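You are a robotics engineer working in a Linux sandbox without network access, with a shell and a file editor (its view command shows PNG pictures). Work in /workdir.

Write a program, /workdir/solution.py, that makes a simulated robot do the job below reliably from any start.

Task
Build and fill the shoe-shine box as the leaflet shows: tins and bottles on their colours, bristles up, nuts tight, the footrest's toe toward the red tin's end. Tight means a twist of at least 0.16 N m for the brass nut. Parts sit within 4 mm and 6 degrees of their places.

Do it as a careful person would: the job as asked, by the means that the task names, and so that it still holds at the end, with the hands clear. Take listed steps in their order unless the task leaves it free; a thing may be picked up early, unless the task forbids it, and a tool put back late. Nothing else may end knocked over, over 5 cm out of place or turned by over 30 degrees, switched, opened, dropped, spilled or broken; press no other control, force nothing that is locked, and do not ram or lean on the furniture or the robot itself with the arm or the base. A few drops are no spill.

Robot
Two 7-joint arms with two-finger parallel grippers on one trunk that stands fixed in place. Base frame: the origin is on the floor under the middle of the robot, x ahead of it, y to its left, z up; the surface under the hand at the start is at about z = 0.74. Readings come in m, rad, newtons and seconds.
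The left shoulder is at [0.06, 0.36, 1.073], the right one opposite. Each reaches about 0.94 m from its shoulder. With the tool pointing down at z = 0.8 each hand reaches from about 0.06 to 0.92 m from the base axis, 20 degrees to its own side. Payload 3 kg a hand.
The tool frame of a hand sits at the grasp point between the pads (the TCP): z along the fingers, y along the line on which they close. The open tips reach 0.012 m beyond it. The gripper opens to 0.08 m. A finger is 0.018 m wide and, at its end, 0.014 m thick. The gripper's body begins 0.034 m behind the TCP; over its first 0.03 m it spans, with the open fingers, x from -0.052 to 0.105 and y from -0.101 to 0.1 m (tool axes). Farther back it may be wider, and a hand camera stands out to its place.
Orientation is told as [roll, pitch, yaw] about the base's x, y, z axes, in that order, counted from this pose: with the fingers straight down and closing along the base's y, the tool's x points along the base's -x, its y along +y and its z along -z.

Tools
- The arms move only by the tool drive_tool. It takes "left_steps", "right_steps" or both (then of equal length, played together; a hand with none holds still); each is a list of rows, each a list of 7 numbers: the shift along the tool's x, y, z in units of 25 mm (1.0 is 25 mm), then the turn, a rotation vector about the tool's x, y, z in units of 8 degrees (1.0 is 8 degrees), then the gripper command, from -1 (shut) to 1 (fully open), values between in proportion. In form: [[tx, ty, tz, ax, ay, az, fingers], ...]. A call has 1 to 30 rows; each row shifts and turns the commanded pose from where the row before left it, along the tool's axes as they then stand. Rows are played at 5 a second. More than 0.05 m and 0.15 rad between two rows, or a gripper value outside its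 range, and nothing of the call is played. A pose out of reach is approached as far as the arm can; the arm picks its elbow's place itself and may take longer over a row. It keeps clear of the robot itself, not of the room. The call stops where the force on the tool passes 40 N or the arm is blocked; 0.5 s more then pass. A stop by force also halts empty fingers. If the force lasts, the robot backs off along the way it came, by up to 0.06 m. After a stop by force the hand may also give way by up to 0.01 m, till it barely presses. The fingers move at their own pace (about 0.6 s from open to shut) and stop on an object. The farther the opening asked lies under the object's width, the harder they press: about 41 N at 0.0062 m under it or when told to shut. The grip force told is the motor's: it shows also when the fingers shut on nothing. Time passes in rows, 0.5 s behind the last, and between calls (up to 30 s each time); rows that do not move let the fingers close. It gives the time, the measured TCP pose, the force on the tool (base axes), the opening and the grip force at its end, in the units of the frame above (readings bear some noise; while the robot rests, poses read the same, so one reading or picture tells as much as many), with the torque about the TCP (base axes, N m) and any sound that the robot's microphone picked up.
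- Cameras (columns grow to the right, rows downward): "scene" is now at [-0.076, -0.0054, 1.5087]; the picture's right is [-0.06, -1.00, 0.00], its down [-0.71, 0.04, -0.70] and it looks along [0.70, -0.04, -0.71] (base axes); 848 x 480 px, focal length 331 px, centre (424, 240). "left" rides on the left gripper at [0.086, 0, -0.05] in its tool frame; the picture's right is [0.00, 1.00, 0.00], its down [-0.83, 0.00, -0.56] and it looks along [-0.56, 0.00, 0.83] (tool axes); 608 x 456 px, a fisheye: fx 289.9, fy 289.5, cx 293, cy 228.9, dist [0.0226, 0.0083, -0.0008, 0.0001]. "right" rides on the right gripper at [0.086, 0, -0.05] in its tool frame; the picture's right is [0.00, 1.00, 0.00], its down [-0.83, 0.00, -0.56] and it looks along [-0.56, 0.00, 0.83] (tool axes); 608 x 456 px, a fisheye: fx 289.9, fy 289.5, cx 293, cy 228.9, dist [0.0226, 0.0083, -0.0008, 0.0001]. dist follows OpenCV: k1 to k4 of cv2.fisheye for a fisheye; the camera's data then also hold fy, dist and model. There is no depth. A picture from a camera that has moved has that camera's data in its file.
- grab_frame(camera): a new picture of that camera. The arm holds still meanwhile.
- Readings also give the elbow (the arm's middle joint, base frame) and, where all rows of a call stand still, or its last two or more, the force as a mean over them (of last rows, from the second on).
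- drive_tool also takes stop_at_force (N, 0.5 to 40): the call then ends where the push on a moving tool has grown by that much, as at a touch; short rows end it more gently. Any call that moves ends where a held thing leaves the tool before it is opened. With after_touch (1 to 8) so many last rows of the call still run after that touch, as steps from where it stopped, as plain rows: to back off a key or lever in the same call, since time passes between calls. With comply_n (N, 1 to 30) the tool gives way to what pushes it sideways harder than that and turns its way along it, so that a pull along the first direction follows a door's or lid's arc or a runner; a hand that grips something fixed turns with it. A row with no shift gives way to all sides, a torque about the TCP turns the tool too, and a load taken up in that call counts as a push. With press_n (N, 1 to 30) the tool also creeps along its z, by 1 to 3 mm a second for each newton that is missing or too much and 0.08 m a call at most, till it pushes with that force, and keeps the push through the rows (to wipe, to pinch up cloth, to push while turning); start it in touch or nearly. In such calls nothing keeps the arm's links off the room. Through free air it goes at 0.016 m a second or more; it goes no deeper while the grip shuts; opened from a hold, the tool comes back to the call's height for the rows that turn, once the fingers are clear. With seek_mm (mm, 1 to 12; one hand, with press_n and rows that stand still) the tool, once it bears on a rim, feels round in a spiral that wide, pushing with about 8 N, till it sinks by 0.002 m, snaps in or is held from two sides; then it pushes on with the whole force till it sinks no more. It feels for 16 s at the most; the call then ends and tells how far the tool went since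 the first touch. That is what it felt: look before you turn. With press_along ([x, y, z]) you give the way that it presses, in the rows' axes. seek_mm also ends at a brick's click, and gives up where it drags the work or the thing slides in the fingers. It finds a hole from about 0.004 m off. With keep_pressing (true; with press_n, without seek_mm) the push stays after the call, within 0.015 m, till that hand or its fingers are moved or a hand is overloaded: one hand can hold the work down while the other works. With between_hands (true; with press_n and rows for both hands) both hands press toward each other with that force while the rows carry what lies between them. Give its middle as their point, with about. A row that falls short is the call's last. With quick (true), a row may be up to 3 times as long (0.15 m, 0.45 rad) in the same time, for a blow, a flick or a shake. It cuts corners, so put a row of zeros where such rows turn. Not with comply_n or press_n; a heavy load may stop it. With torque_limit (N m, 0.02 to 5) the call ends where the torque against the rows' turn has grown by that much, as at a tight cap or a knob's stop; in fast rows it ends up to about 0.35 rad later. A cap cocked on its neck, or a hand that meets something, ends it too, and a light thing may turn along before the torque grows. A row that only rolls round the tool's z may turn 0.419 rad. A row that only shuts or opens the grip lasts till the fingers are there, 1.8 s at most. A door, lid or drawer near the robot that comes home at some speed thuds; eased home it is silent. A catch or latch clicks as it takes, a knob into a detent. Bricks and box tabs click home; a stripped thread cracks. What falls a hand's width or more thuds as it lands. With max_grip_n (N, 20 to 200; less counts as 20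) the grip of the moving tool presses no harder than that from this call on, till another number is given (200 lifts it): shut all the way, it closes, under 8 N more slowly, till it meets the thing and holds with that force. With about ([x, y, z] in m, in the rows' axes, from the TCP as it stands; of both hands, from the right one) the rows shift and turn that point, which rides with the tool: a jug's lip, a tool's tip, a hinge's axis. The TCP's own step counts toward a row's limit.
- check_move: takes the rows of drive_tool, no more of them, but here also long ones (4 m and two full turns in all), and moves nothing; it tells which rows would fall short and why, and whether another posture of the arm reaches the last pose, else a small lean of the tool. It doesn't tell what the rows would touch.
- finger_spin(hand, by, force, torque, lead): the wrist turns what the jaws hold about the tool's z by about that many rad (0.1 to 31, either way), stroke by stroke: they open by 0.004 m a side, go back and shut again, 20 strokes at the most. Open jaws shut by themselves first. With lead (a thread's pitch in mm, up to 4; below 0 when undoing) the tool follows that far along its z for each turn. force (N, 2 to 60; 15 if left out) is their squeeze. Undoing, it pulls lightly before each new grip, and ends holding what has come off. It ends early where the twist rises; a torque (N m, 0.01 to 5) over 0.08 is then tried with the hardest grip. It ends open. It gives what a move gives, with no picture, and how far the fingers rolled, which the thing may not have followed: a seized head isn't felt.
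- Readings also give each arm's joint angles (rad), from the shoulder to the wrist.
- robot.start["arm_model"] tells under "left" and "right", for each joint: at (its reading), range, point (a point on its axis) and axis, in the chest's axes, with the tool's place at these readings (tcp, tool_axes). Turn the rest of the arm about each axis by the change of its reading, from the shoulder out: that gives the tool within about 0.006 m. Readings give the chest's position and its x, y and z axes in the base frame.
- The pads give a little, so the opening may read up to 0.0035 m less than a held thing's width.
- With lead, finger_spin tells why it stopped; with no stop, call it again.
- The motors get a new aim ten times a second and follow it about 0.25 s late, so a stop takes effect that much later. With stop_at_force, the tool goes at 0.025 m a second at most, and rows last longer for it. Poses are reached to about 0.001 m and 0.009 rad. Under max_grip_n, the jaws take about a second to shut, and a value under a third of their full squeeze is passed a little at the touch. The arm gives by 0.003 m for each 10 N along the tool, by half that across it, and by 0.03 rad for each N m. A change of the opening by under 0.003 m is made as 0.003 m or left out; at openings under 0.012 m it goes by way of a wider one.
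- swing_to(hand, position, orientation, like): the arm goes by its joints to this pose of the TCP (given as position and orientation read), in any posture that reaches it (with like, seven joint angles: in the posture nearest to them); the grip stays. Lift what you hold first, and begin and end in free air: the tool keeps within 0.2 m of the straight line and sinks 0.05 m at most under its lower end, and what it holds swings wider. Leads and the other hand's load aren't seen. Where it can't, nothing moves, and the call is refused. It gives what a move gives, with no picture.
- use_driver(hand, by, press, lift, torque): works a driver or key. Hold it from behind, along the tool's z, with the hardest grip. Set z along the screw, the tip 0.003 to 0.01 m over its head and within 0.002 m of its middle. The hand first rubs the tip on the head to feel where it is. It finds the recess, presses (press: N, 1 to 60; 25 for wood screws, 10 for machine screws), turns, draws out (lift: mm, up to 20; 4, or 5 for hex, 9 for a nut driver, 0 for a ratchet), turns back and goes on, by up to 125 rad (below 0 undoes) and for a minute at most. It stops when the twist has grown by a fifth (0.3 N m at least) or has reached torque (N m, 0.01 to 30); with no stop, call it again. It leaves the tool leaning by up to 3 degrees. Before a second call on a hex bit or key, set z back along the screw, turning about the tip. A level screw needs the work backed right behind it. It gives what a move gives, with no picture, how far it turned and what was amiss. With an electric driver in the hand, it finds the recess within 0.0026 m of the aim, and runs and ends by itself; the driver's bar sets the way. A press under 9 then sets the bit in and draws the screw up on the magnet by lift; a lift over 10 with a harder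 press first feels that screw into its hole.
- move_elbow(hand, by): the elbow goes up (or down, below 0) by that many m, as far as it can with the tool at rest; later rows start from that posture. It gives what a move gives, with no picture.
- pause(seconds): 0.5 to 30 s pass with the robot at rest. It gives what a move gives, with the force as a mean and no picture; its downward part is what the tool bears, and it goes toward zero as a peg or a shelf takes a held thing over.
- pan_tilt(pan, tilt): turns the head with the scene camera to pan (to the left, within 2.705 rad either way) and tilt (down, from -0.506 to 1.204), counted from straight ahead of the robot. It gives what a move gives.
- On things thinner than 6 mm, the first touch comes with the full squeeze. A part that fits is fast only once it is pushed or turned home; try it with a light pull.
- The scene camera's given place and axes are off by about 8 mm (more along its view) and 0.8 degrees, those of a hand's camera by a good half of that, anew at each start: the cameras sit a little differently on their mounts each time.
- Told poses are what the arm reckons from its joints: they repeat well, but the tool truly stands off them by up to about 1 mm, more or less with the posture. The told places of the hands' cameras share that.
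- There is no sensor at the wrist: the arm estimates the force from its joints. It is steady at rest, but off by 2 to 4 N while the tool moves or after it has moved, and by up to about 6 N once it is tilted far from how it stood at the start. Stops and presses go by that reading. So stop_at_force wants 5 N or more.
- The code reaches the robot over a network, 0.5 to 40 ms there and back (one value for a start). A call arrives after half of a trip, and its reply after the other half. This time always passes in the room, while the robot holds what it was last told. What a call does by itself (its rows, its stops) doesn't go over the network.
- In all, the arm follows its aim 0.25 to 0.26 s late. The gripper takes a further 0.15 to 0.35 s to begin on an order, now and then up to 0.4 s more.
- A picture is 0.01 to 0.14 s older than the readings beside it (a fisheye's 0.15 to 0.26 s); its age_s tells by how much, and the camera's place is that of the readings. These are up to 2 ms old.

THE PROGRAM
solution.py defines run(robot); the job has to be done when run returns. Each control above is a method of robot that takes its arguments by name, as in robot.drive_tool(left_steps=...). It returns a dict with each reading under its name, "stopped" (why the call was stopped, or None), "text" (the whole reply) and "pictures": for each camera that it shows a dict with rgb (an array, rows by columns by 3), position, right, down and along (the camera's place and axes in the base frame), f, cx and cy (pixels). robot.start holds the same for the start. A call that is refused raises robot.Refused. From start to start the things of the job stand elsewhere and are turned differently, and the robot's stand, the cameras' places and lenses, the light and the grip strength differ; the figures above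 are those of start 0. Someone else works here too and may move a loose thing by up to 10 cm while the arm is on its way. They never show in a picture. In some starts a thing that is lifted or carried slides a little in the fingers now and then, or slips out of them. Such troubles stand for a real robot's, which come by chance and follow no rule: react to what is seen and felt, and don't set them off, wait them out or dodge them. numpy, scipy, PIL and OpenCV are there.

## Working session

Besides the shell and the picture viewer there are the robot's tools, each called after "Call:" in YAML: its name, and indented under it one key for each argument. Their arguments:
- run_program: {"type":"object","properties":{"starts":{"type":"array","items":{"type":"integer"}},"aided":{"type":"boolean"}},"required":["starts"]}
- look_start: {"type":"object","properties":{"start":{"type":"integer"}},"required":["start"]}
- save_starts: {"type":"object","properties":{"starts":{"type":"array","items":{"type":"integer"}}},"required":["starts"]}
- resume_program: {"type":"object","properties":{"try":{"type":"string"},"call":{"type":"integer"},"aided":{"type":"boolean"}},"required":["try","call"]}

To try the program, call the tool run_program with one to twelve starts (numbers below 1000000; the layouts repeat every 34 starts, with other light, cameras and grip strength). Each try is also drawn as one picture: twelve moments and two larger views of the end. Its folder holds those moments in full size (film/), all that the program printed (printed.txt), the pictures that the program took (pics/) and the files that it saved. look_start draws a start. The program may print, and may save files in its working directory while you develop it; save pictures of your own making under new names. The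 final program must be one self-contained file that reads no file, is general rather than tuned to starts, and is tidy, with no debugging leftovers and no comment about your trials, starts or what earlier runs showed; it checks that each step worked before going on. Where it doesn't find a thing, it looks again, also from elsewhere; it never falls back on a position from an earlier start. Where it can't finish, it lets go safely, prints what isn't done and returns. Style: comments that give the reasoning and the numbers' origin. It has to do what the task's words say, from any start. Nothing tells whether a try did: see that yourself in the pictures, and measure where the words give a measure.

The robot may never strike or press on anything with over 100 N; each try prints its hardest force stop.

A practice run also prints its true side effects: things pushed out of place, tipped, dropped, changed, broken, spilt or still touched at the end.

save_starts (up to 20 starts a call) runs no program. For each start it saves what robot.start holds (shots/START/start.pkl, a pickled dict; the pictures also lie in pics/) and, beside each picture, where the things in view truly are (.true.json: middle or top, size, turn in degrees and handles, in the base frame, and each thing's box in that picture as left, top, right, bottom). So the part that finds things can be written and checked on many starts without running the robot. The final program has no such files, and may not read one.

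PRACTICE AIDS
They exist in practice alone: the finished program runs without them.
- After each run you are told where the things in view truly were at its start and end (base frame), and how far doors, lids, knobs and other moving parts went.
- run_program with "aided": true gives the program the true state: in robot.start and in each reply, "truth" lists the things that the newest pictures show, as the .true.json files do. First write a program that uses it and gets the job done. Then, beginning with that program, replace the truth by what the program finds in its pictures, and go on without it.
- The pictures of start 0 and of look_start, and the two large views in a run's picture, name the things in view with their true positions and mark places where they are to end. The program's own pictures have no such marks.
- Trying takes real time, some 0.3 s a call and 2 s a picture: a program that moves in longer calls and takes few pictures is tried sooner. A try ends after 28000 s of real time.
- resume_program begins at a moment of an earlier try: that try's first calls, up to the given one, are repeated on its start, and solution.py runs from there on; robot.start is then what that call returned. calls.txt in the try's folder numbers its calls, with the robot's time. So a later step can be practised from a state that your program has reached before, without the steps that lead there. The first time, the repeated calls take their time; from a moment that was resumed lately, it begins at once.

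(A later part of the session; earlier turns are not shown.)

View /tmp/m0.png

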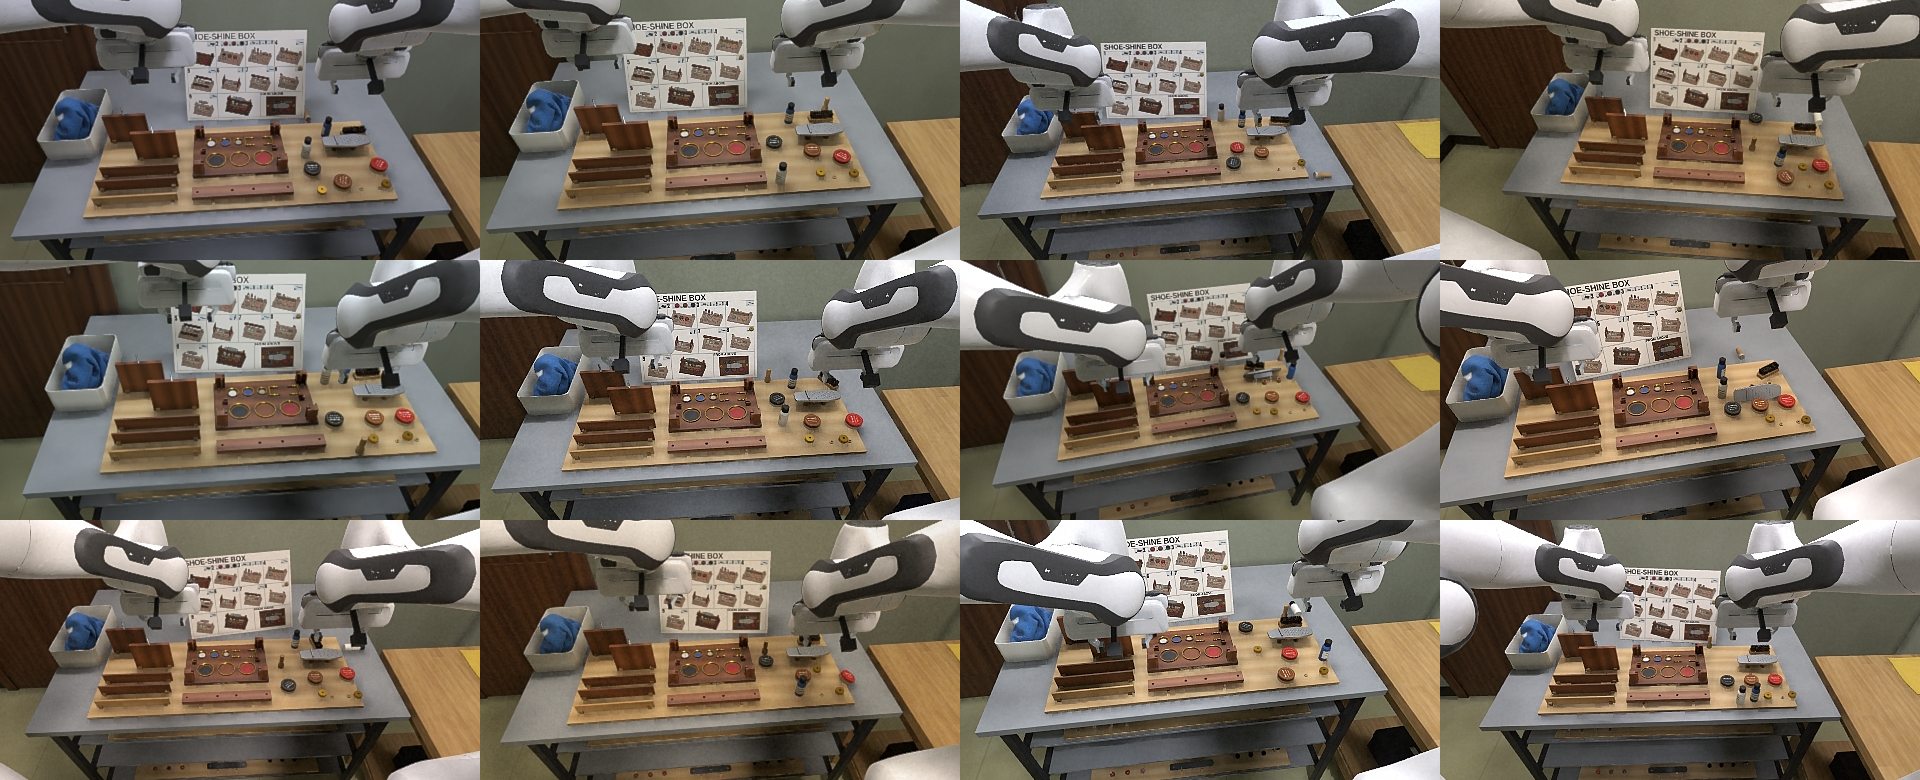

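```bash
cd /workdir; mkdir -p dev; cat > dev/lay.py <<'E'
import json,pickle,numpy as np
def things(i):
    T={}
    for c in ['scene','left','right']:
        for t in json.load(open(f'/workdir/shots/{i}/pics/000_{c}.true.json'))['things']:
            T[(t['name'],tuple(t['centre']))]=t
    return list(T.values())
if __name__=='__main__':
    import matplotlib
E
python3 - <<'E'
import sys; sys.path.insert(0,'dev')
from lay import *
ab={'blue lotion bottle':'BL','white lotion bottle':'WH','brass nut':'N','buffing brush':'BR','round dauber':'D','small black polish tin':'tk','small brown polish tin':'tb','small red polish tin':'tr','cast footrest':'F'}
for i in range(34):
    T=things(i)
    b=[t for t in T if t['name']=='bridge board'][0]
    a=np.radians(b['yaw']+90); R=np.array([[np.cos(a),np.sin(a)],[-np.sin(a),np.cos(a)]])
    s=f"{i} {b['centre']} {b['yaw']} | "
    for t in sorted(T,key=lambda t:t['name']):
        if t['name'] in ab:
            p=R@(np.array(t['centre'][:2])-b['centre'][:2])*1000
            s+=f"{ab[t['name']]}({p[0]:.0f},{p[1]:.0f}"+(f",z{t['centre'][2]} T{t['tilt']} y{t['yaw']:.0f}" if t['tilt'] or t['foot_top_z'][0]<0.75 else '')+(f",y{t['yaw']:.0f}" if ab[t['name']] in('BR','F') else '')+(',pin' if ab[t['name']]=='N' and t['centre'][2]>0.762 else '')+") "
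    print(s)
E
```

```text
0 [0.495, -0.04, 0.769] -90.0 | BL(227,-296) N(1,-418) N(-9,-226) BR(222,-389,y-88) F(160,-342,y-90) D(344,-257,z0.75 T94 y87) tk(70,-215) tb(14,-292) tr(71,-420) WH(138,-209) 
1 [0.495, -0.04, 0.769] -90.0 | BL(245,-265) N(8,-306) N(-5,-400,pin) BR(245,-375,y-90) F(160,-341,y-90) D(290,-404) tk(138,-193) tb(92,-303) tr(59,-385) WH(-6,-184) 
2 [0.595, 0.01, 0.769] -90.0 | BL(245,-265) N(229,-331) N(11,-430) BR(240,-420,y79) F(160,-341,y-90) D(-42,-487,z0.75 T94 y179) tk(28,-194) tb(70,-303) tr(103,-221) WH(291,-189) 
3 [0.495, 0.01, 0.769] -90.0 | BL(80,-261) N(65,-335) N(-5,-400,pin) BR(245,-375,y-90) F(160,-342,y-90) D(140,-180) tk(290,-204) tb(14,-271) tr(70,-391) WH(335,-447,z0.754 T90 y85) 
4 [0.495, -0.14, 0.769] -90.0 | BL(245,-265) N(0,-278) N(3,-374) BR(259,-345,y93) F(160,-341,y-90) D(-32,-231) tk(74,-189) tb(70,-303) tr(70,-391) WH(245,-205) 
5 [0.495, -0.04, 0.769] -90.0 | BL(252,-282) N(6,-278) N(-3,-379) BR(260,-416,y-155) F(160,-341,y-90) D(287,-202) tk(178,-214) tb(70,-303) tr(64,-435) WH(80,-213) 
6 [0.545, -0.14, 0.769] -90.0 | BL(174,-423) N(16,-226) N(2,-285) BR(255,-302,y-111) F(191,-313,z0.769 T58 y-92,y-92) D(291,-431) tk(85,-196) tb(70,-303) tr(44,-412) WH(287,-171) 
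7 [0.495, -0.09, 0.769] -90.0 | BL(237,-224) N(15,-316) N(-9,-420) BR(222,-389,y-67) F(125,-311,z0.769 T57 y-94,y-94) D(356,-332,z0.75 T94 y89) tk(70,-215) tb(70,-303) tr(70,-391) WH(143,-202) 
8 [0.495, 0.01, 0.769] -90.0 | BL(245,-265) N(4,-313) N(-7,-428) BR(246,-346,y7) F(160,-342,y-90) D(140,-196) tk(40,-206) tb(70,-303) tr(82,-418) WH(228,-492,z0.754 T90 y0) 
9 [0.495, -0.04, 0.769] -90.0 | BL(7,-274) N(98,-360) N(-5,-400,pin) BR(245,-375,y-90) F(160,-341,y-90) D(204,-200) tk(146,-192) tb(70,-303) tr(54,-448,z0.76 T26 y-85) WH(343,-405,z0.754 T90 y94) 
10 [0.595, -0.09, 0.769] -90.0 | BL(61,-426) N(122,-222) N(-5,-400,pin) BR(245,-375,y-90) F(160,-341,y-90) D(291,-367) tk(237,-207) tb(-7,-278) tr(82,-318) WH(342,-427,z0.754 T90 y-90) 
11 [0.595, 0.01, 0.769] -90.0 | BL(-9,-297) N(-5,-345,pin) N(0,-433) BR(245,-375,y-90) F(160,-341,y-90) D(288,-173) tk(70,-215) tb(70,-303) tr(70,-391) WH(-22,-246) 
12 [0.595, -0.14, 0.769] -90.0 | BL(36,-316) N(226,-221) N(-5,-400,pin) BR(242,-306,y1) F(233,-434,y-10) D(289,-221) tk(-31,-322) tb(-3,-238) tr(70,-391) WH(333,-169,z0.776 T46 y-107) 
13 [0.495, 0.01, 0.769] -90.0 | BL(245,-265) N(64,-221) N(-5,-400,pin) BR(256,-415,y-177) F(160,-342,y-90) D(179,-193) tk(-16,-216) tb(93,-286) tr(70,-391) WH(279,-187) 
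14 [0.495, -0.09, 0.769] -90.0 | BL(245,-283) N(0,-363) N(0,-420) BR(245,-375,y-90) F(160,-341,y-90) D(151,-180) tk(-2,-211) tb(70,-303) tr(70,-391) WH(260,-191) 
15 [0.595, -0.14, 0.769] -90.0 | BL(229,-255) N(10,-294) N(12,-438) BR(250,-408,y72) F(160,-342,y-90) D(287,-333) tk(-17,-209) tb(70,-303) tr(70,-391) WH(279,-225) 
16 [0.495, -0.14, 0.769] -90.0 | BL(225,-289) N(14,-325) N(18,-416) BR(245,-375,y-90) F(156,-419,z0.767 T50 y84,y84) D(-30,-368) tk(-27,-199) tb(76,-256) tr(70,-391) WH(332,-167,z0.774 T53 y64) 
17 [0.495, -0.09, 0.769] -90.0 | BL(251,-281) N(-6,-302) N(230,-340) BR(256,-417,y-97) F(126,-431,z0.766 T47 y-84,y-84) D(281,-163) tk(70,-215) tb(70,-303) tr(66,-372) WH(245,-205) 
18 [0.595, -0.09, 0.769] -90.0 | BL(245,-265) N(-5,-345,pin) N(-5,-400,pin) BR(254,-427,y-142) F(160,-341,y-90) D(69,-171) tk(-23,-191) tb(88,-311) tr(75,-423) WH(329,-215,z0.776 T46 y-88) 
19 [0.545, 0.01, 0.769] -90.0 | BL(245,-265) N(-5,-345,pin) N(96,-341) BR(245,-375,y-90) F(160,-342,y-90) D(132,-191) tk(70,-215) tb(67,-414) tr(-4,-255) WH(207,-185) 
20 [0.595, 0.01, 0.769] -90.0 | BL(245,-265) N(16,-283) N(-7,-362) BR(237,-403,y53) F(160,-342,y-90) D(344,-359,z0.75 T94 y93) tk(-17,-193) tb(91,-291) tr(70,-391) WH(211,-176) 
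21 [0.495, 0.01, 0.769] -90.0 | BL(9,-230) N(208,-225) N(-5,-400,pin) BR(247,-430,y117) F(160,-341,y-90) D(-30,-276) tk(289,-223) tb(70,-303) tr(84,-427) WH(339,-351,z0.754 T90 y90) 
22 [0.595, 0.01, 0.769] -90.0 | BL(226,-246) N(72,-233) N(72,-364) BR(66,-450,z0.766 T19 y-153,y-153) F(160,-342,y-90) D(114,-195) tk(272,-325) tb(251,-406) tr(-7,-270) WH(177,-493,z0.754 T90 y178) 
23 [0.545, -0.04, 0.769] -90.0 | BL(239,-305) N(-7,-245) N(5,-334,z0.761 T10 y19) BR(245,-375,y-90) F(160,-342,y-90) D(142,-489,z0.75 T94 y178) tk(2,-185) tb(70,-303) tr(82,-381) WH(216,-177) 
24 [0.495, -0.09, 0.769] -90.0 | BL(234,-300) N(9,-257) N(20,-370) BR(251,-419,y-43) F(160,-341,y-90) D(165,-205) tk(-55,-243,z0.76 T23 y-93) tb(70,-303) tr(59,-437) WH(69,-185) 
25 [0.495, 0.01, 0.769] -90.0 | BL(80,-232) N(-5,-345,pin) N(246,-223) BR(245,-375,y-90) F(160,-341,y-90) D(-54,-447,z0.769 T0 y166) tk(-35,-263) tb(61,-322) tr(74,-436) WH(240,-488,z0.754 T90 y-1) 
26 [0.595, -0.04, 0.769] -90.0 | BL(245,-265) N(-7,-388,z0.762 T13 y43) N(-8,-230) BR(243,-414,y-177) F(160,-341,y-90) D(182,-198) tk(70,-215) tb(37,-298) tr(241,-348) WH(292,-224) 
27 [0.595, -0.09, 0.769] -90.0 | BL(232,-301) N(18,-241) N(205,-221) BR(245,-375,y-90) F(160,-341,y-90) D(-36,-357) tk(-53,-255,z0.76 T25 y-87) tb(70,-303) tr(79,-424) WH(343,-272,z0.754 T90 y-91) 
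28 [0.595, -0.09, 0.769] -90.0 | BL(226,-301) N(-9,-274) N(108,-232) BR(245,-375,y-90) F(160,-342,y-90) D(173,-219) tk(-54,-336,z0.76 T24 y174) tb(70,-303) tr(68,-425) WH(290,-393) 
29 [0.495, 0.01, 0.769] -90.0 | BL(-2,-222) N(-5,-345,pin) N(157,-269) BR(243,-395,y-17) F(127,-395,z0.769 T57 y-83,y-83) D(285,-230) tk(70,-215) tb(70,-303) tr(57,-392) WH(245,-205) 
30 [0.495, -0.04, 0.769] -90.0 | BL(251,-312) N(5,-309) N(4,-262) BR(244,-416,y142) F(160,-342,y-90) D(352,-227,z0.75 T94 y118) tk(15,-192) tb(70,-303) tr(70,-391) WH(136,-490,z0.754 T90 y180) 
31 [0.595, -0.04, 0.769] -90.0 | BL(222,-247) N(18,-308) N(-5,-400,pin) BR(245,-375,y-90) F(160,-341,y-90) D(-30,-204) tk(110,-205) tb(70,-303) tr(57,-388) WH(245,-205) 
32 [0.595, -0.09, 0.769] -90.0 | BL(245,-265) N(-6,-291) N(6,-416) BR(251,-319,y-7) F(160,-341,y-90) D(132,-207) tk(29,-210) tb(70,-303) tr(70,-391) WH(289,-197) 
33 [0.595, -0.09, 0.769] -90.0 | BL(245,-265) N(11,-278) N(-5,-400,pin) BR(251,-399,y84) F(160,-341,y-90) D(288,-187) tk(53,-215) tb(70,-303) tr(83,-420) WH(344,-310,z0.754 T90 y92) 
```

```bash
cd /workdir; cat > dev/explib.py <<'E'
import numpy as np, cv2, pickle
from scipy.spatial.transform import Rotation as Rot
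R0 = np.diag([-1., 1., -1.])
def rot_of(rpy): return Rot.from_euler('xyz', rpy).as_matrix() @ R0
def rpy_of(R): return Rot.from_matrix(R @ R0).as_euler('xyz')
def down(yaw=0, pitch=0, roll=0): return rot_of(np.radians([roll, pitch, yaw]))
class Bot:
    def __init__(s, robot):
        s.r = robot; s.last = robot.start; s.g = {h: robot.start[h+'_finger_gap']/0.04-1 for h in ('left','right')}; s.n=0
    def pose(s, h): return np.array(s.last[h+'_position']), rot_of(s.last[h+'_orientation'])
    def rows(s, h, p, R, step=0.04, astep=0.14):
        p0, Rr = s.pose(h)
        rv = Rot.from_matrix(Rr.T @ R).as_rotvec()
        n = max(1, int(np.ceil(max(np.linalg.norm(p-p0)/step, np.linalg.norm(rv)/astep))))
        out = []
        for i in range(n):
            Ri = Rr @ Rot.from_rotvec(rv*i/n).as_matrix()
            out.append([*(Ri.T @ (p-p0)/n/0.025), *(rv/n/np.radians(8)), s.g[h]])
        return [[float(v) for v in r] for r in out]
    def move(s, h, p, R, step=0.04, **kw):
        p = np.array(p, float)
        while True:
            rows = s.rows(h, p, R, step)
            s.last = s.r.drive_tool(**{h+'_steps': rows[:30]}, **kw)
            if len(rows) <= 30 or s.last['stopped']: break
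        q, Q = s.pose(h)
        print('move', h, p.round(4), 'err', ((q-p)*1000).round(1), np.degrees(Rot.from_matrix(Q@R.T).as_rotvec()).round(2), s.last['stopped'], s.last[h+'_wrist_force'], list(s.last.get('pictures',{})), s.last['time'])
        return s.last
    def snap(s, cam, name=None):
        r = s.r.grab_frame(camera=cam)
        p = r['pictures'][cam]
        s.n += 1
        name = name or f'{s.n:03d}'
        pickle.dump(dict(pic=p, truth=r.get('truth'), reading={k:v for k,v in s.last.items() if k not in('pictures','truth')}), open(f'snap_{name}.pkl','wb'))
        return r
E
cat > dev/e1.py <<'E'
def run(robot):
    b = Bot(robot)
    print(robot.start.keys())
    r = b.move('left', [0.55,0.35,1.1], down())
    print(r['text']); print(r.keys())
    r = b.snap('scene'); print(r['text']); print(r.keys())
    b.move('right', [0.80,-0.05,1.0], down(pitch=-25))
    b.snap('right')
    b.move('right', [0.85,-0.05,0.95], down(pitch=-25))
    b.snap('right')
    b.move('right', [0.66,-0.04,0.95], down(pitch=15))
    b.snap('right')
    b.move('right', [0.66,-0.04,0.87], down(pitch=0))
    b.snap('right')
    b.move('right', [0.66,-0.35,0.92], down(pitch=0))
    b.snap('right')
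    b.move('left', [0.60,0.26,0.95], down())
    b.snap('left')
E
cat dev/explib.py dev/e1.py > solution.py
```

```text
(no output)
```

Call:
run_program:
  starts: [0]
  aided: true

```text
start 0: the program ran to its end; ended at 12 s after 14 calls; force stops 0; side effects: none; picture: runs/003_start0/film.png
truly, at the start (base frame, m): side board middle [0.54, 0.26, 0.773], turned -90.0 degrees; end board middle [0.66, 0.215, 0.821], turned -90.0 degrees; side board middle [0.59, 0.26, 0.773], turned -90.0 degrees; end board middle [0.745, 0.315, 0.821], turned -90.0 degrees; pale divider middle [0.49, 0.26, 0.768], turned -90.0 degrees; small black polish tin middle [0.565, -0.255, 0.763], turned -90.0 degrees; small brown polish tin middle [0.509, -0.332, 0.763], turned 161.0 degrees; small red polish tin middle [0.566, -0.46, 0.763], turned 140.0 degrees; white lotion bottle middle [0.633, -0.249, 0.791], turned -88.0 degrees; blue lotion bottle middle [0.722, -0.336, 0.791], turned 122.0 degrees; round dauber middle [0.839, -0.297, 0.75], turned 87.0 degrees; buffing brush middle [0.717, -0.429, 0.768], turned -88.0 degrees; bridge board middle [0.495, -0.04, 0.769], turned -90.0 degrees; cast footrest middle [0.655, -0.382, 0.778], turned -90.0 degrees; brass nut middle [0.496, -0.458, 0.76], turned -52.0 degrees; brass nut middle [0.486, -0.266, 0.76], turned -47.0 degrees
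truly, at the end (base frame, m): side board middle [0.54, 0.26, 0.773], turned -90.0 degrees; end board middle [0.66, 0.215, 0.821], turned -90.0 degrees; side board middle [0.59, 0.26, 0.773], turned -90.0 degrees; end board middle [0.745, 0.315, 0.821], turned -90.0 degrees; pale divider middle [0.49, 0.26, 0.768], turned -90.0 degrees; small black polish tin middle [0.565, -0.255, 0.763], turned -90.0 degrees; small brown polish tin middle [0.509, -0.332, 0.763], turned 161.0 degrees; small red polish tin middle [0.566, -0.46, 0.763], turned 140.0 degrees; white lotion bottle middle [0.633, -0.249, 0.791], turned -88.0 degrees; blue lotion bottle middle [0.722, -0.336, 0.791], turned 122.0 degrees; round dauber middle [0.839, -0.297, 0.75], turned 87.0 degrees; buffing brush middle [0.717, -0.429, 0.768], turned -88.0 degrees; bridge board middle [0.495, -0.04, 0.769], turned -90.0 degrees; cast footrest middle [0.655, -0.382, 0.778], turned -90.0 degrees; brass nut middle [0.496, -0.458, 0.76], turned -52.0 degrees; brass nut middle [0.486, -0.266, 0.76], turned -47.0 degrees
dict_keys(['stopped', 'text', 'time', 'left_position', 'left_orientation', 'left_wrist_force', 'left_torque', 'left_finger_gap', 'left_grasp_force', 'left_joint angles', 'left_elbow', 'right_position', 'right_orientation', 'right_wrist_force', 'right_torque', 'right_finger_gap', 'right_grasp_force', 'right_joint angles', 'right_elbow', 'chest position', 'chest axes', 'head pan, tilt', 'truth', 'pictures', 'arm_model'])
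move left [0.55 0.35 1.1 ] err [ 0.   0.3 -0.3] [-0.06  0.06  0.  ] None [0.3, 0.5, 0.8] [] 1.7
time: 1.7
left_position: [0.55, 0.3503, 1.0997]
left_orientation: [-0.001, 0.001, 0.0]
left_wrist_force: [0.3, 0.5, 0.8]
left_torque: [-0.05, -0.01, -0.13]
left_finger_gap: 0.08
left_grasp_force: 0.0
left_joint angles: [0.127, -0.194, -0.101, 2.213, -0.021, 1.122, 0.037]
left_elbow: [0.0802, 0.3661, 1.3989]
right_position: [0.5668, -0.3128, 1.0544]
right_orientation: [0.0, 0.0, 0.0]
right_wrist_force: [0.2, -0.1, 0.0]
right_torque: [0.02, 0.01, -0.03]
right_finger_gap: 0.08
right_grasp_force: 0.0
right_joint angles: [0.037, -0.096, 0.056, 2.227, 0.007, 1.011, 0.087]
right_elbow: [0.1121, -0.3539, 1.395]
left joints allow a turn about the tool's z of: [3.665, -2.094]
chest position: [-0.0001, 0.0004, 1.073]
chest axes: [[1.0, 0.0001, 0.0], [-0.0001, 1.0, -0.0001], [0.0, 0.0001, 1.0]]
head pan, tilt: [-0.061, 0.796]
dict_keys(['stopped', 'text', 'time', 'left_position', 'left_orientation', 'left_wrist_force', 'left_torque', 'left_finger_gap', 'left_grasp_force', 'left_joint angles', 'left_elbow', 'right_position', 'right_orientation', 'right_wrist_force', 'right_torque', 'right_finger_gap', 'right_grasp_force', 'right_joint angles', 'right_elbow', "left joints allow a turn about the tool's z of", 'chest position', 'chest axes', 'head pan, tilt', 'truth', 'pictures'])
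taken
dict_keys(['stopped', 'text', 'taken', 'truth', 'pictures'])
move right [ 0.8  -0.05  1.  ] err [ 0.6 -0.5  0.9] [ 0.21  0.19 -0.3 ] None [0.7, 0.4, -0.9] [] 4.0
move right [ 0.85 -0.05  0.95] err [-0.8 -0.3  0. ] [-0.16 -0.21  0.21] None [1.0, 0.8, -0.2] [] 5.0
move right [ 0.66 -0.04  0.95] err [0.1 0.5 0. ] [ 0.   -0.33  0.17] None [0.0, -0.1, 0.2] [] 6.8
move right [ 0.66 -0.04  0.87] err [-0.8  0.  -0.5] [0.  0.4 0. ] None [1.5, 0.4, -1.7] [] 7.9
move right [ 0.66 -0.35  0.92] err [0.1 0.3 0. ] [ 0.29 -0.17  0.17] None [1.0, 0.6, -0.8] [] 10.0
move left [0.6  0.26 0.95] err [ 0.  -0.5  0.9] [ 0.11  0.11 -0.  ] None [0.6, 0.6, 1.4] [] 11.6
```

```bash
cd /workdir; ls runs runs/003_start0 runs/003_start0/*/; cat runs/003_start0/calls.txt | cut -c1-200
```

```text
runs:
003_start0

runs/003_start0:
calls.txt
film
film.png
pics
printed.txt
snap_001.pkl
snap_002.pkl
snap_003.pkl
snap_004.pkl
snap_005.pkl
snap_006.pkl
snap_007.pkl
solution.py

runs/003_start0/film/:
00_0s.png
01_0s.png
02_2s.png
03_2s.png
04_2s.png
05_2s.png
06_7s.png
07_7s.png
08_7s.png
09_7s.png
10_12s.png
11_12s.png

runs/003_start0/pics/:
000_left.json
000_left.png
000_right.json
000_right.png
000_scene.json
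000_scene.png
002_scene.json
002_scene.png
004_right.json
004_right.png
006_right.json
006_right.png
009_right.json
009_right.png
011_right.json
011_right.png
013_right.json
013_right.png
015_left.json
015_left.png
1 1.7 s drive_tool
2 1.7 s grab_frame
3 4.0 s drive_tool
4 4.0 s grab_frame
5 5.0 s drive_tool
6 5.0 s grab_frame
7 6.8 s drive_tool
8 6.8 s grab_frame
9 7.9 s drive_tool
10 7.9 s grab_frame
11 10.0 s drive_tool
12 10.0 s grab_frame
13 11.6 s drive_tool
14 11.6 s grab_frame
```

```bash
cd /workdir; cat > dev/up.py <<'E'
import sys,cv2,numpy as np
# up.py out scale rot files...   (rot=1 turns by 180 degrees)
out,sc,rot=sys.argv[1],float(sys.argv[2]),int(sys.argv[3])
ims=[cv2.imread(f) for f in sys.argv[4:]]
ims=[cv2.resize(i[::-1,::-1] if rot else i,None,fx=sc,fy=sc,interpolation=cv2.INTER_CUBIC) for i in ims]
n=len(ims); c=1 if n==1 else (2 if n<=4 else (3 if n<=9 else 4))
h=max(i.shape[0] for i in ims); w=max(i.shape[1] for i in ims)
W=np.zeros((h*((n+c-1)//c),w*c,3),np.uint8)
for k,i in enumerate(ims): W[k//c*h:k//c*h+i.shape[0],k%c*w:k%c*w+i.shape[1]]=i
cv2.imwrite(out,W)
E
P=runs/003_start0/pics; python3 dev/up.py /tmp/a.png 1.5 1 $P/004_right.png $P/006_right.png $P/009_right.png $P/011_right.png;  python3 dev/up.py /tmp/b.png 1.5 1 $P/013_right.png $P/015_left.png
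```

```text
(no output)
```

View /tmp/a.png

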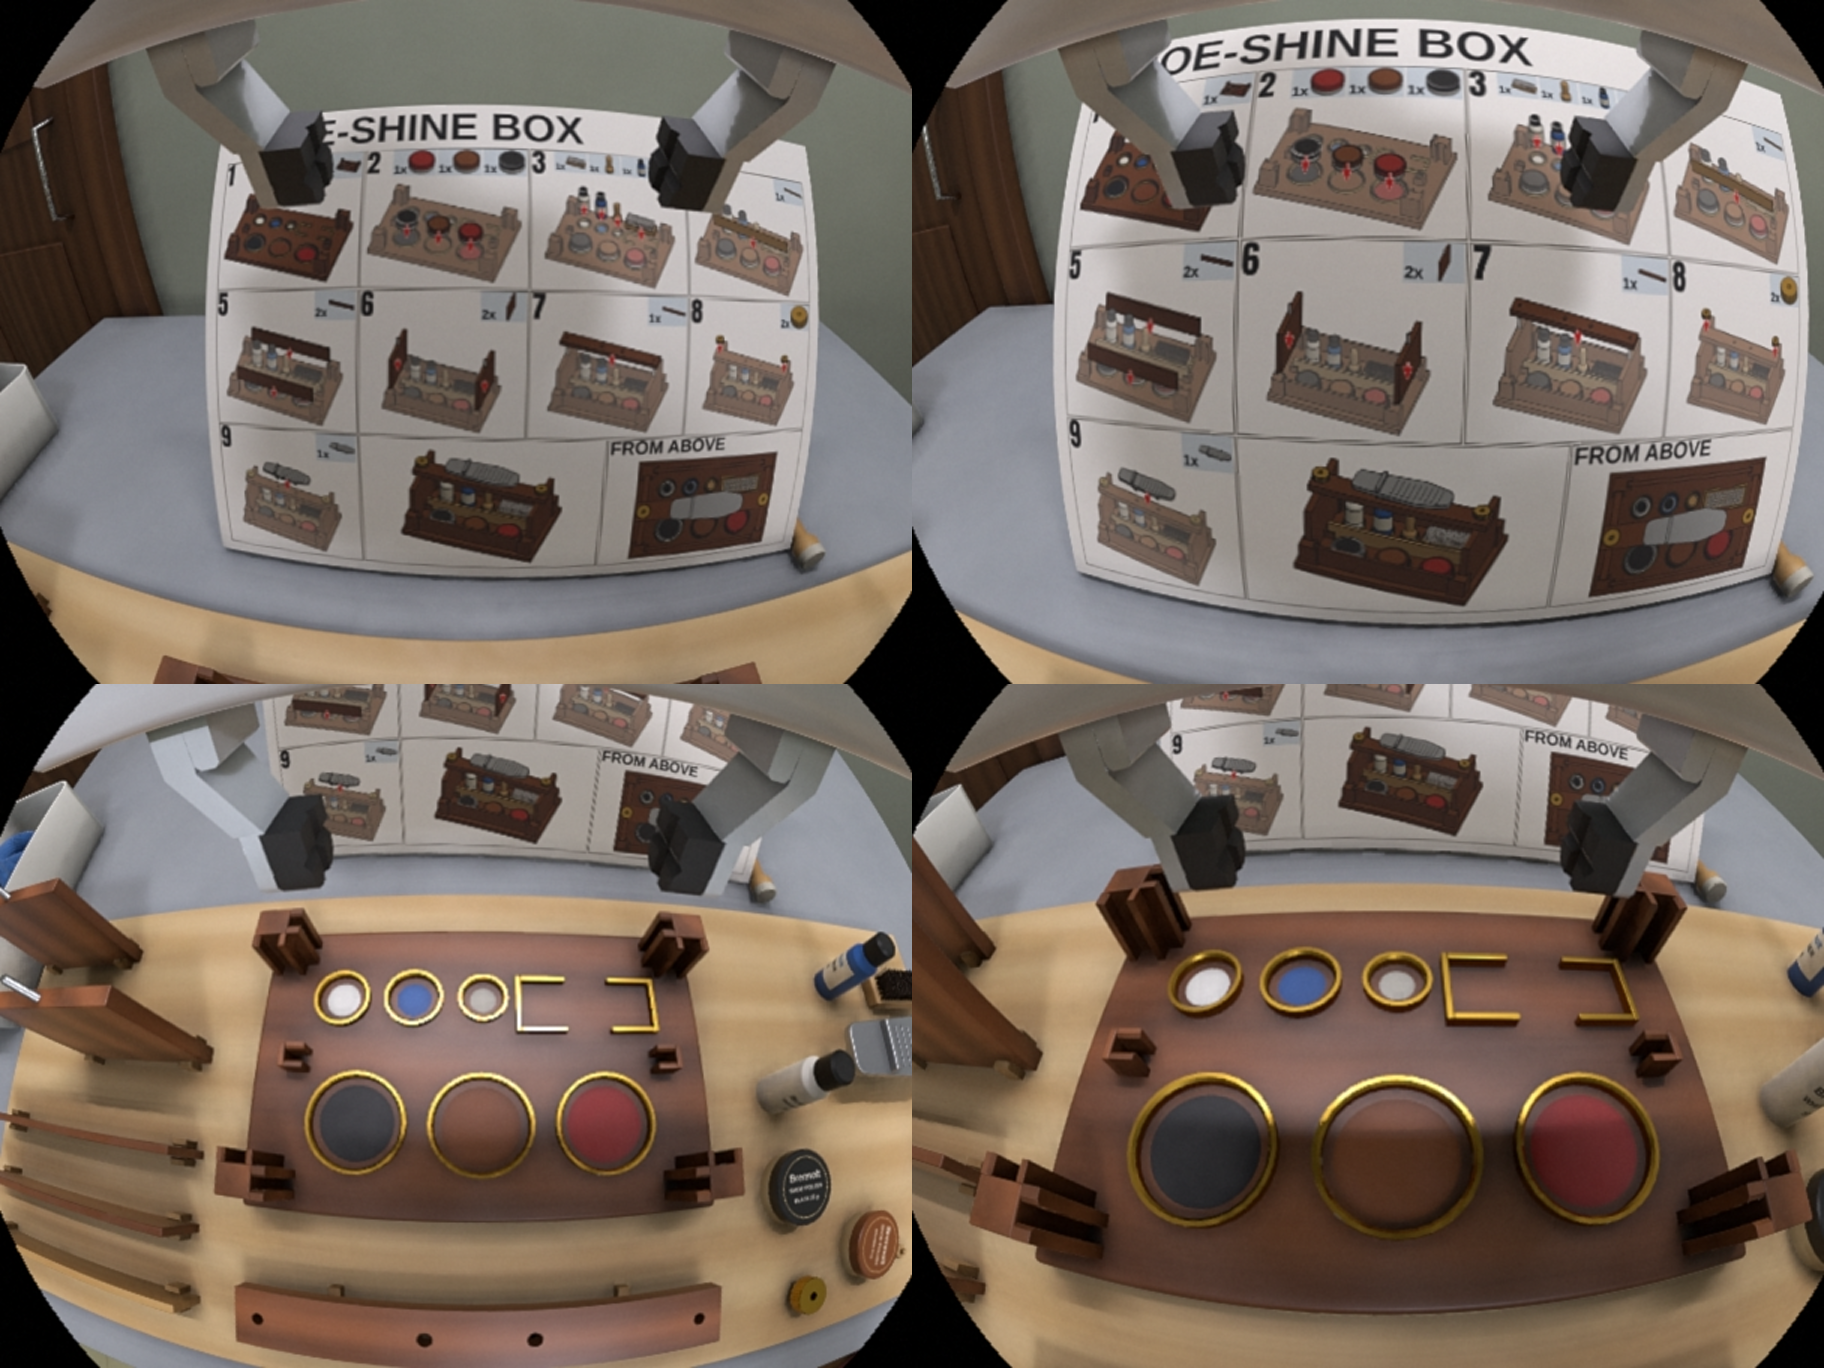

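View /tmp/b.png

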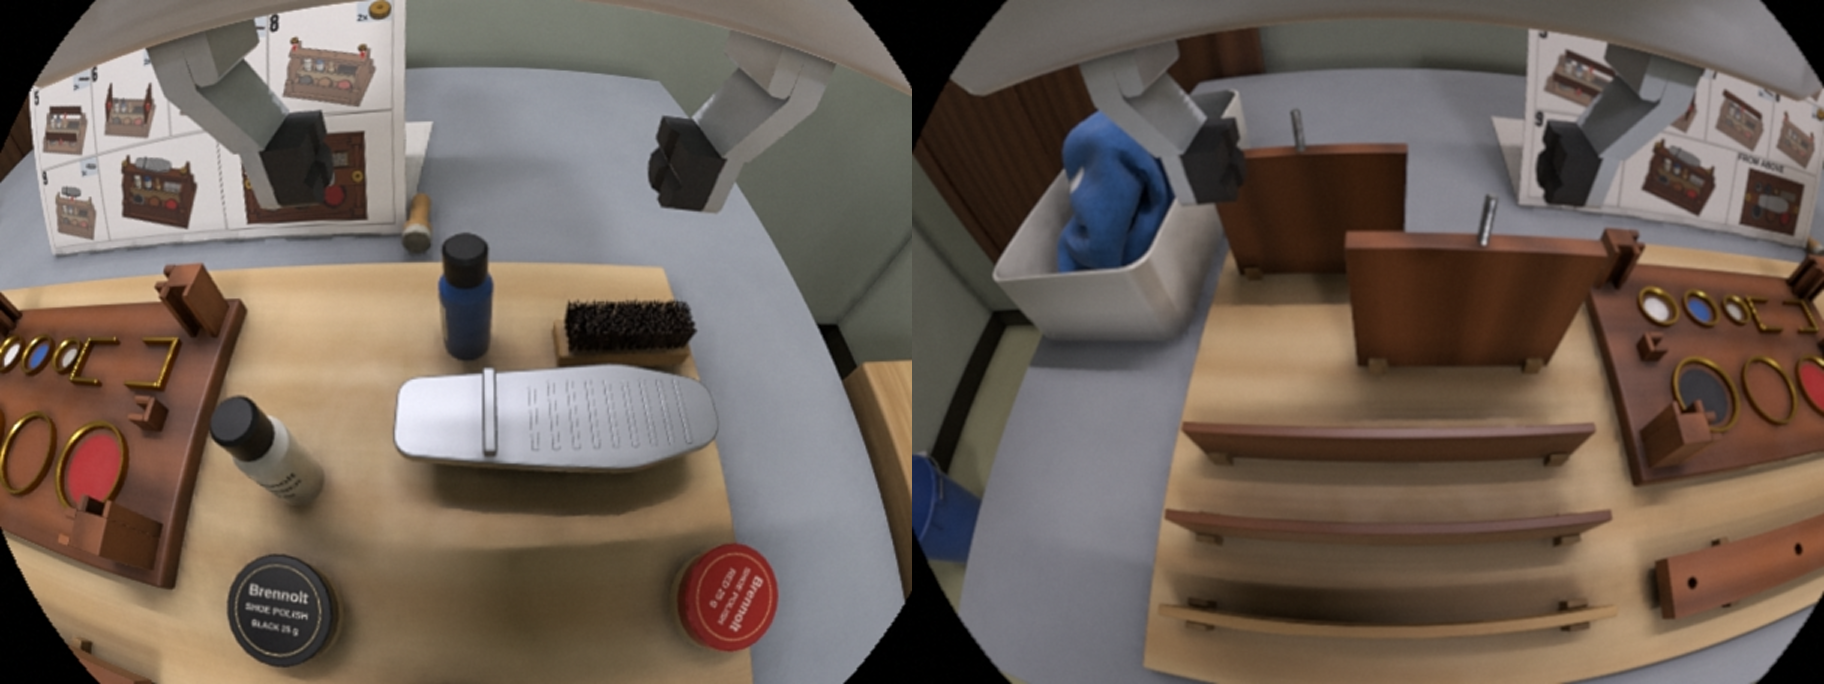

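```bash
cd /workdir; cat > dev/e2.py <<'E'
def look(b, h, target, dist, yaw, elev, name=None):
    """camera looks at target from dist, heading yaw, depression elev"""
    R = down(yaw=yaw, pitch=elev-55.84)
    along = R @ np.array([-0.56,0,0.83]); along/=np.linalg.norm(along)
    cam = np.array(target) - along*dist
    p = cam - R @ np.array([0.086,0,-0.05])
    b.move(h, p, R)
    b.move(h, p, R)
    b.snap(h, name)
def run(robot):
    b = Bot(robot)
    b.move('left', [0.45,0.45,1.1], down())
    # leaflet
    b.move('right', [0.75,-0.05,1.05], down(pitch=-25))
    for y in (0.06,-0.06,-0.16):
        b.move('right', [0.87,y,1.0], down(pitch=-25)); b.snap('right')
    for y in (-0.18,-0.06,0.06):
        b.move('right', [0.85,y,0.87], down(pitch=-10)); b.snap('right')
    b.move('right', [0.70,-0.04,0.98], down())
    c=[0.655,-0.04,0.77]
    for yaw,elev,d in [(0,90,0.25),(0,70,0.22),(45,70,0.22),(90,70,0.24),(90,90,0.25),(-45,70,0.22),(-90,75,0.25),(-90,90,0.25)]:
        look(b,'right',c,d,yaw,elev)
    b.move('right', [0.70,-0.04,0.98], down())
    for c in ([0.58,-0.165,0.80],[0.73,-0.165,0.80],[0.73,0.085,0.80],[0.58,0.085,0.80]):
        b.move('right', [c[0]+0.03,c[1],0.95], down())
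        look(b,'right',c,0.15,0,75)
    b.move('right', [0.6,-0.04,0.98], down())
    look(b,'right',[0.495,-0.04,0.776],0.2,0,80)
    b.move('right', [0.6,-0.38,0.98], down())
    look(b,'right',[0.655,-0.38,0.79],0.18,0,80)
    look(b,'right',[0.655,-0.38,0.78],0.2,0,35)
    look(b,'right',[0.5,-0.38,0.76],0.15,0,60)
E
cat dev/explib.py dev/e2.py > solution.py
```

```text
(no output)
```

Call:
run_program:
  starts: [0]
  aided: true

```text
start 0: the program ran to its end; ended at 68 s after 70 calls; force stops 0; side effects: none; picture: runs/004_start0/film.png
truly, at the start (base frame, m): side board middle [0.54, 0.26, 0.773], turned -90.0 degrees; end board middle [0.66, 0.215, 0.821], turned -90.0 degrees; side board middle [0.59, 0.26, 0.773], turned -90.0 degrees; end board middle [0.745, 0.315, 0.821], turned -90.0 degrees; pale divider middle [0.49, 0.26, 0.768], turned -90.0 degrees; small black polish tin middle [0.565, -0.255, 0.763], turned -90.0 degrees; small brown polish tin middle [0.509, -0.332, 0.763], turned 161.0 degrees; small red polish tin middle [0.566, -0.46, 0.763], turned 140.0 degrees; white lotion bottle middle [0.633, -0.249, 0.791], turned -88.0 degrees; blue lotion bottle middle [0.722, -0.336, 0.791], turned 122.0 degrees; round dauber middle [0.839, -0.297, 0.75], turned 87.0 degrees; buffing brush middle [0.717, -0.429, 0.768], turned -88.0 degrees; bridge board middle [0.495, -0.04, 0.769], turned -90.0 degrees; cast footrest middle [0.655, -0.382, 0.778], turned -90.0 degrees; brass nut middle [0.496, -0.458, 0.76], turned -52.0 degrees; brass nut middle [0.486, -0.266, 0.76], turned -47.0 degrees
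truly, at the end (base frame, m): side board middle [0.54, 0.26, 0.773], turned -90.0 degrees; end board middle [0.66, 0.215, 0.821], turned -90.0 degrees; side board middle [0.59, 0.26, 0.773], turned -90.0 degrees; end board middle [0.745, 0.315, 0.821], turned -90.0 degrees; pale divider middle [0.49, 0.26, 0.768], turned -90.0 degrees; small black polish tin middle [0.565, -0.255, 0.763], turned -90.0 degrees; small brown polish tin middle [0.509, -0.332, 0.763], turned 161.0 degrees; small red polish tin middle [0.566, -0.46, 0.763], turned 140.0 degrees; white lotion bottle middle [0.633, -0.249, 0.791], turned -88.0 degrees; blue lotion bottle middle [0.722, -0.336, 0.791], turned 122.0 degrees; round dauber middle [0.839, -0.297, 0.75], turned 87.0 degrees; buffing brush middle [0.717, -0.429, 0.768], turned -88.0 degrees; bridge board middle [0.495, -0.04, 0.769], turned -90.0 degrees; cast footrest middle [0.655, -0.382, 0.778], turned -90.0 degrees; brass nut middle [0.496, -0.458, 0.76], turned -52.0 degrees; brass nut middle [0.486, -0.266, 0.76], turned -47.0 degrees
.09] None [-0.7, 0.9, 0.0] [] 37.1
move right [ 0.7  -0.04  0.98] err [-0.3 -0.3  0. ] [-0.11 -0.11  0.11] None [-0.3, 0.9, -2.6] [] 40.0
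move right [ 0.61  -0.165  0.95 ] err [ 0.2 -0.6  0.4] [ 0.23 -0.11  0.  ] None [0.7, 0.7, -1.0] [] 41.3
move right [ 0.6064 -0.165   0.8695] err [-0.2  0.5 -0.6] [ 0.    0.32 -0.11] None [-1.3, 0.6, -0.4] [] 42.4
move right [ 0.6064 -0.165   0.8695] err [-0.2  0.6  0.9] [-0.   -0.25 -0.17] None [-1.5, 0.9, -1.2] [] 43.1
move right [ 0.76  -0.165  0.95 ] err [0.  0.2 0.4] [-0.29  0.17  0.12] None [-0.4, 0.7, -1.5] [] 44.6
move right [ 0.7564 -0.165   0.8695] err [ 0.2  0.1 -1.1] [ 0.38 -0.08  0.16] None [0.1, -0.4, -1.0] [] 45.9
move right [ 0.7564 -0.165   0.8695] err [ 0.3 -0.2  0.1] [-0.22 -0.08  0.19] None [0.3, -0.6, -1.0] [] 46.6
move right [0.76  0.085 0.95 ] err [ -1.5 -98.1 -31.4] [-0.2   7.39 -0.39] None [-0.2, -1.0, 0.2] [] 48.3
move right [0.7564 0.085  0.8695] err [  1.1 -97.2  47.6] [ -0.28 -11.65  -0.46] None [-0.9, -0.7, 0.7] [] 49.0
move right [0.7564 0.085  0.8695] err [  0.4 -97.4  47.6] [ -0.16 -11.25  -0.49] None [-0.9, -0.5, 0.0] [] 49.7
move right [0.61  0.085 0.95 ] err [-0.7 -0.4 -0.7] [-0.34 -0.23  0.17] None [0.9, -0.7, -1.0] [] 51.5
move right [0.6064 0.085  0.8695] err [-1.   0.4  0.4] [ 0.11  0.26 -0.04] None [0.3, -0.3, -1.0] [] 52.8
move right [0.6064 0.085  0.8695] err [ 0.7  0.5 -0.7] [ 0.11  0.15 -0.04] None [0.3, 0.3, -1.4] [] 53.5
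move right [ 0.6  -0.04  0.98] err [-0.1 -0.8  0.3] [ 0.12 -0.17  0.29] None [-0.4, 0.3, -0.5] [] 55.1
move right [ 0.5188 -0.04    0.8922] err [-0.5  0.8  0.7] [ 0.16 -0.27 -0.18] None [-0.4, 0.0, -1.2] [] 56.5
move right [ 0.5188 -0.04    0.8922] err [ 0.6 -0.3 -0.7] [-0.36  0.25 -0.24] None [0.2, 0.0, -1.4] [] 57.2
move right [ 0.6  -0.38  0.98] err [ 1.3 -0.5 -1. ] [ 0.29 -0.11  0.4 ] None [-0.1, -0.4, -1.2] [] 59.8
move right [ 0.6822 -0.38    0.8865] err [-0.5  0.1  0.6] [ 0.    0.02 -0.11] None [0.7, -1.3, -2.0] [] 61.9
move right [ 0.6822 -0.38    0.8865] err [ 0.1  0.3 -0.7] [ 0.    0.02 -0.11] None [0.0, -1.3, -2.2] [] 63.4
move right [ 0.5896 -0.38    0.879 ] err [-0.5 -0.4 -0. ] [-0.21 -0.24 -0.08] None [0.6, 1.7, -1.8] [] 65.1
move right [ 0.5896 -0.38    0.879 ] err [ 0.7 -0.6 -0.4] [0.16 0.27 0.35] None [0.6, 1.1, -2.3] [] 65.9
move right [ 0.5075 -0.38    0.834 ] err [-0.3  0.6  0.8] [-0.   -0.03 -0.23] None [0.2, -0.2, -0.8] [] 67.2
move right [ 0.5075 -0.38    0.834 ] err [ 0.6  0.5 -0.3] [-0.   -0.03 -0.23] None [-0.2, -0.1, -0.8] [] 67.9
```

```bash
cd /workdir; cat > dev/ups.py <<'E'
import sys,cv2,numpy as np,pickle
# ups.py out scale rundir ids...  (pictures turned by 180 degrees)
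out,sc,d=sys.argv[1],float(sys.argv[2]),sys.argv[3]
ims=[pickle.load(open(f'{d}/snap_{f.zfill(3) if f.isdigit() else f}.pkl','rb'))['pic']['rgb'][::-1,::-1,::-1] for f in sys.argv[4:]]
ims=[cv2.resize(i,None,fx=sc,fy=sc,interpolation=cv2.INTER_CUBIC) for i in ims]
n=len(ims); c=1 if n==1 else (2 if n<=4 else (3 if n<=9 else 4))
h=max(i.shape[0] for i in ims); w=max(i.shape[1] for i in ims)
W=np.zeros((h*((n+c-1)//c),w*c,3),np.uint8)
for k,i in enumerate(ims): W[k//c*h:k//c*h+i.shape[0],k%c*w:k%c*w+i.shape[1]]=i
cv2.imwrite(out,W)
E
head -30 runs/004_start0/printed.txt | cut -c1-150; python3 dev/ups.py /tmp/a.png 1.5 runs/004_start0 2 3 4 5
```

```text
move left [0.45 0.45 1.1 ] err [ 0.1  0.1 -0.1] [0.   0.06 0.  ] None [0.0, -0.1, 1.1] [] 2.9
move right [ 0.75 -0.05  1.05] err [ 0.4 -1.5  0.5] [-0.1   0.08 -0.16] None [1.2, 1.1, 0.2] [] 6.0
move right [0.87 0.06 1.  ] err [-32.  -27.1  12.7] [ 0.  -0.1  0.4] None [0.1, 2.9, -0.8] [] 7.4
move right [ 0.87 -0.06  1.  ] err [-0.3  1.8 -0.5] [-0.1  -0.21 -0.05] None [1.2, 2.9, -1.9] [] 9.5
move right [ 0.87 -0.16  1.  ] err [ 0.1 -0.4  0.5] [ 0.47  0.19 -0.07] None [-0.4, 1.2, -0.5] [] 10.8
move right [ 0.85 -0.18  0.87] err [ 0.3 -1.3 -0.4] [-0.28  0.09 -0.05] None [0.1, 0.8, -0.7] [] 12.9
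move right [ 0.85 -0.06  0.87] err [ -1.8 -10.3  -0.5] [-0.17 -0.08  0.08] None [1.9, 1.0, -0.4] [] 14.3
move right [0.85 0.06 0.87] err [  -2.2 -128.3   -0.4] [-0.17 -0.2  -0.03] None [1.2, 0.6, -0.5] [] 15.1
move right [ 0.7  -0.04  0.98] err [-0.2 -0.6  0.1] [ 0.29  0.11 -0.29] None [-0.2, 1.5, -1.2] [] 17.0
move right [ 0.6988 -0.04    0.9303] err [ 0.5  0.  14.3] [-0.1  -9.18  0.06] None [-0.3, -0.9, 0.0] [] 18.6
move right [ 0.6988 -0.04    0.9303] err [-0.6 -0.2 12.7] [ 0.   -8.78  0.06] None [-0.6, -1.1, -0.9] [] 19.3
move right [ 0.6515 -0.04    0.9074] err [-0.6 -1.3  0.1] [-0.17 -0.07  0.04] None [-0.6, -1.5, -0.9] [] 20.7
move right [ 0.6515 -0.04    0.9074] err [ 0.1  1.  -0. ] [-0.11  0.05  0.03] None [-0.7, -0.4, -1.3] [] 21.4
move right [ 0.6525 -0.0425  0.9074] err [ 0.   0.1 -0.5] [0.16 0.23 0.14] None [0.7, 0.4, -0.2] [] 23.1
move right [ 0.6525 -0.0425  0.9074] err [0.3 0.1 0.9] [ 0.17 -0.33  0.  ] None [1.1, 0.7, -0.4] [] 23.8
move right [ 0.655  -0.0503  0.9262] err [ 0.4 -0.1 -0.6] [-0.22 -0.    0.01] None [-0.3, 0.6, -0.5] [] 25.5
move right [ 0.655  -0.0503  0.9262] err [-0.2 -0.5  0.7] [-0.11  0.   -0.27] None [-0.2, 0.8, 0.1] [] 26.2
move right [0.655  0.0038 0.9303] err [-0.6  0.3  0.3] [0.18 0.33 0.07] None [-0.3, 3.1, -1.6] [] 27.5
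move right [0.655  0.0038 0.9303] err [ 0.3 -0.1  0.2] [ 0.18 -0.24  0.06] None [-0.7, 3.4, -1.5] [] 28.2
move right [ 0.6525 -0.0375  0.9074] err [ 0.1 -1.  -0.2] [-0.17 -0.17 -0.09] None [0.7, -0.1, -0.3] [] 32.2
move right [ 0.6525 -0.0375  0.9074] err [-0.9  1.1 -0. ] [-0.25 -0.09 -0.06] None [0.8, -0.4, 0.1] [] 32.9
move right [ 0.655  -0.0408  0.9362] err [ 0.9 -0.2  0. ] [ 0.15  0.27 -0.09] None [1.4, 1.2, -0.8] [] 34.6
move right [ 0.655  -0.0408  0.9362] err [-0.2 -0.2  0. ] [0.15 0.27 0.08] None [0.8, 1.2, -0.7] [] 35.3
move right [ 0.655  -0.0838  0.9303] err [ 0.3 -0.6  0.3] [-0.24 -0.33  0.05] None [-0.4, 0.6, -0.2] [] 36.4
move right [ 0.655  -0.0838  0.9303] err [-0.2  1.2 -0.7] [0.22 0.14 0.09] None [-0.7, 0.9, 0.0] [] 37.1
move right [ 0.7  -0.04  0.98] err [-0.3 -0.3  0. ] [-0.11 -0.11  0.11] None [-0.3, 0.9, -2.6] [] 40.0
move right [ 0.61  -0.165  0.95 ] err [ 0.2 -0.6  0.4] [ 0.23 -0.11  0.  ] None [0.7, 0.7, -1.0] [] 41.3
move right [ 0.6064 -0.165   0.8695] err [-0.2  0.5 -0.6] [ 0.    0.32 -0.11] None [-1.3, 0.6, -0.4] [] 42.4
move right [ 0.6064 -0.165   0.8695] err [-0.2  0.6  0.9] [-0.   -0.25 -0.17] None [-1.5, 0.9, -1.2] [] 43.1
move right [ 0.76  -0.165  0.95 ] err [0.  0.2 0.4] [-0.29  0.17  0.12] None [-0.4, 0.7, -1.5] [] 44.6
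```

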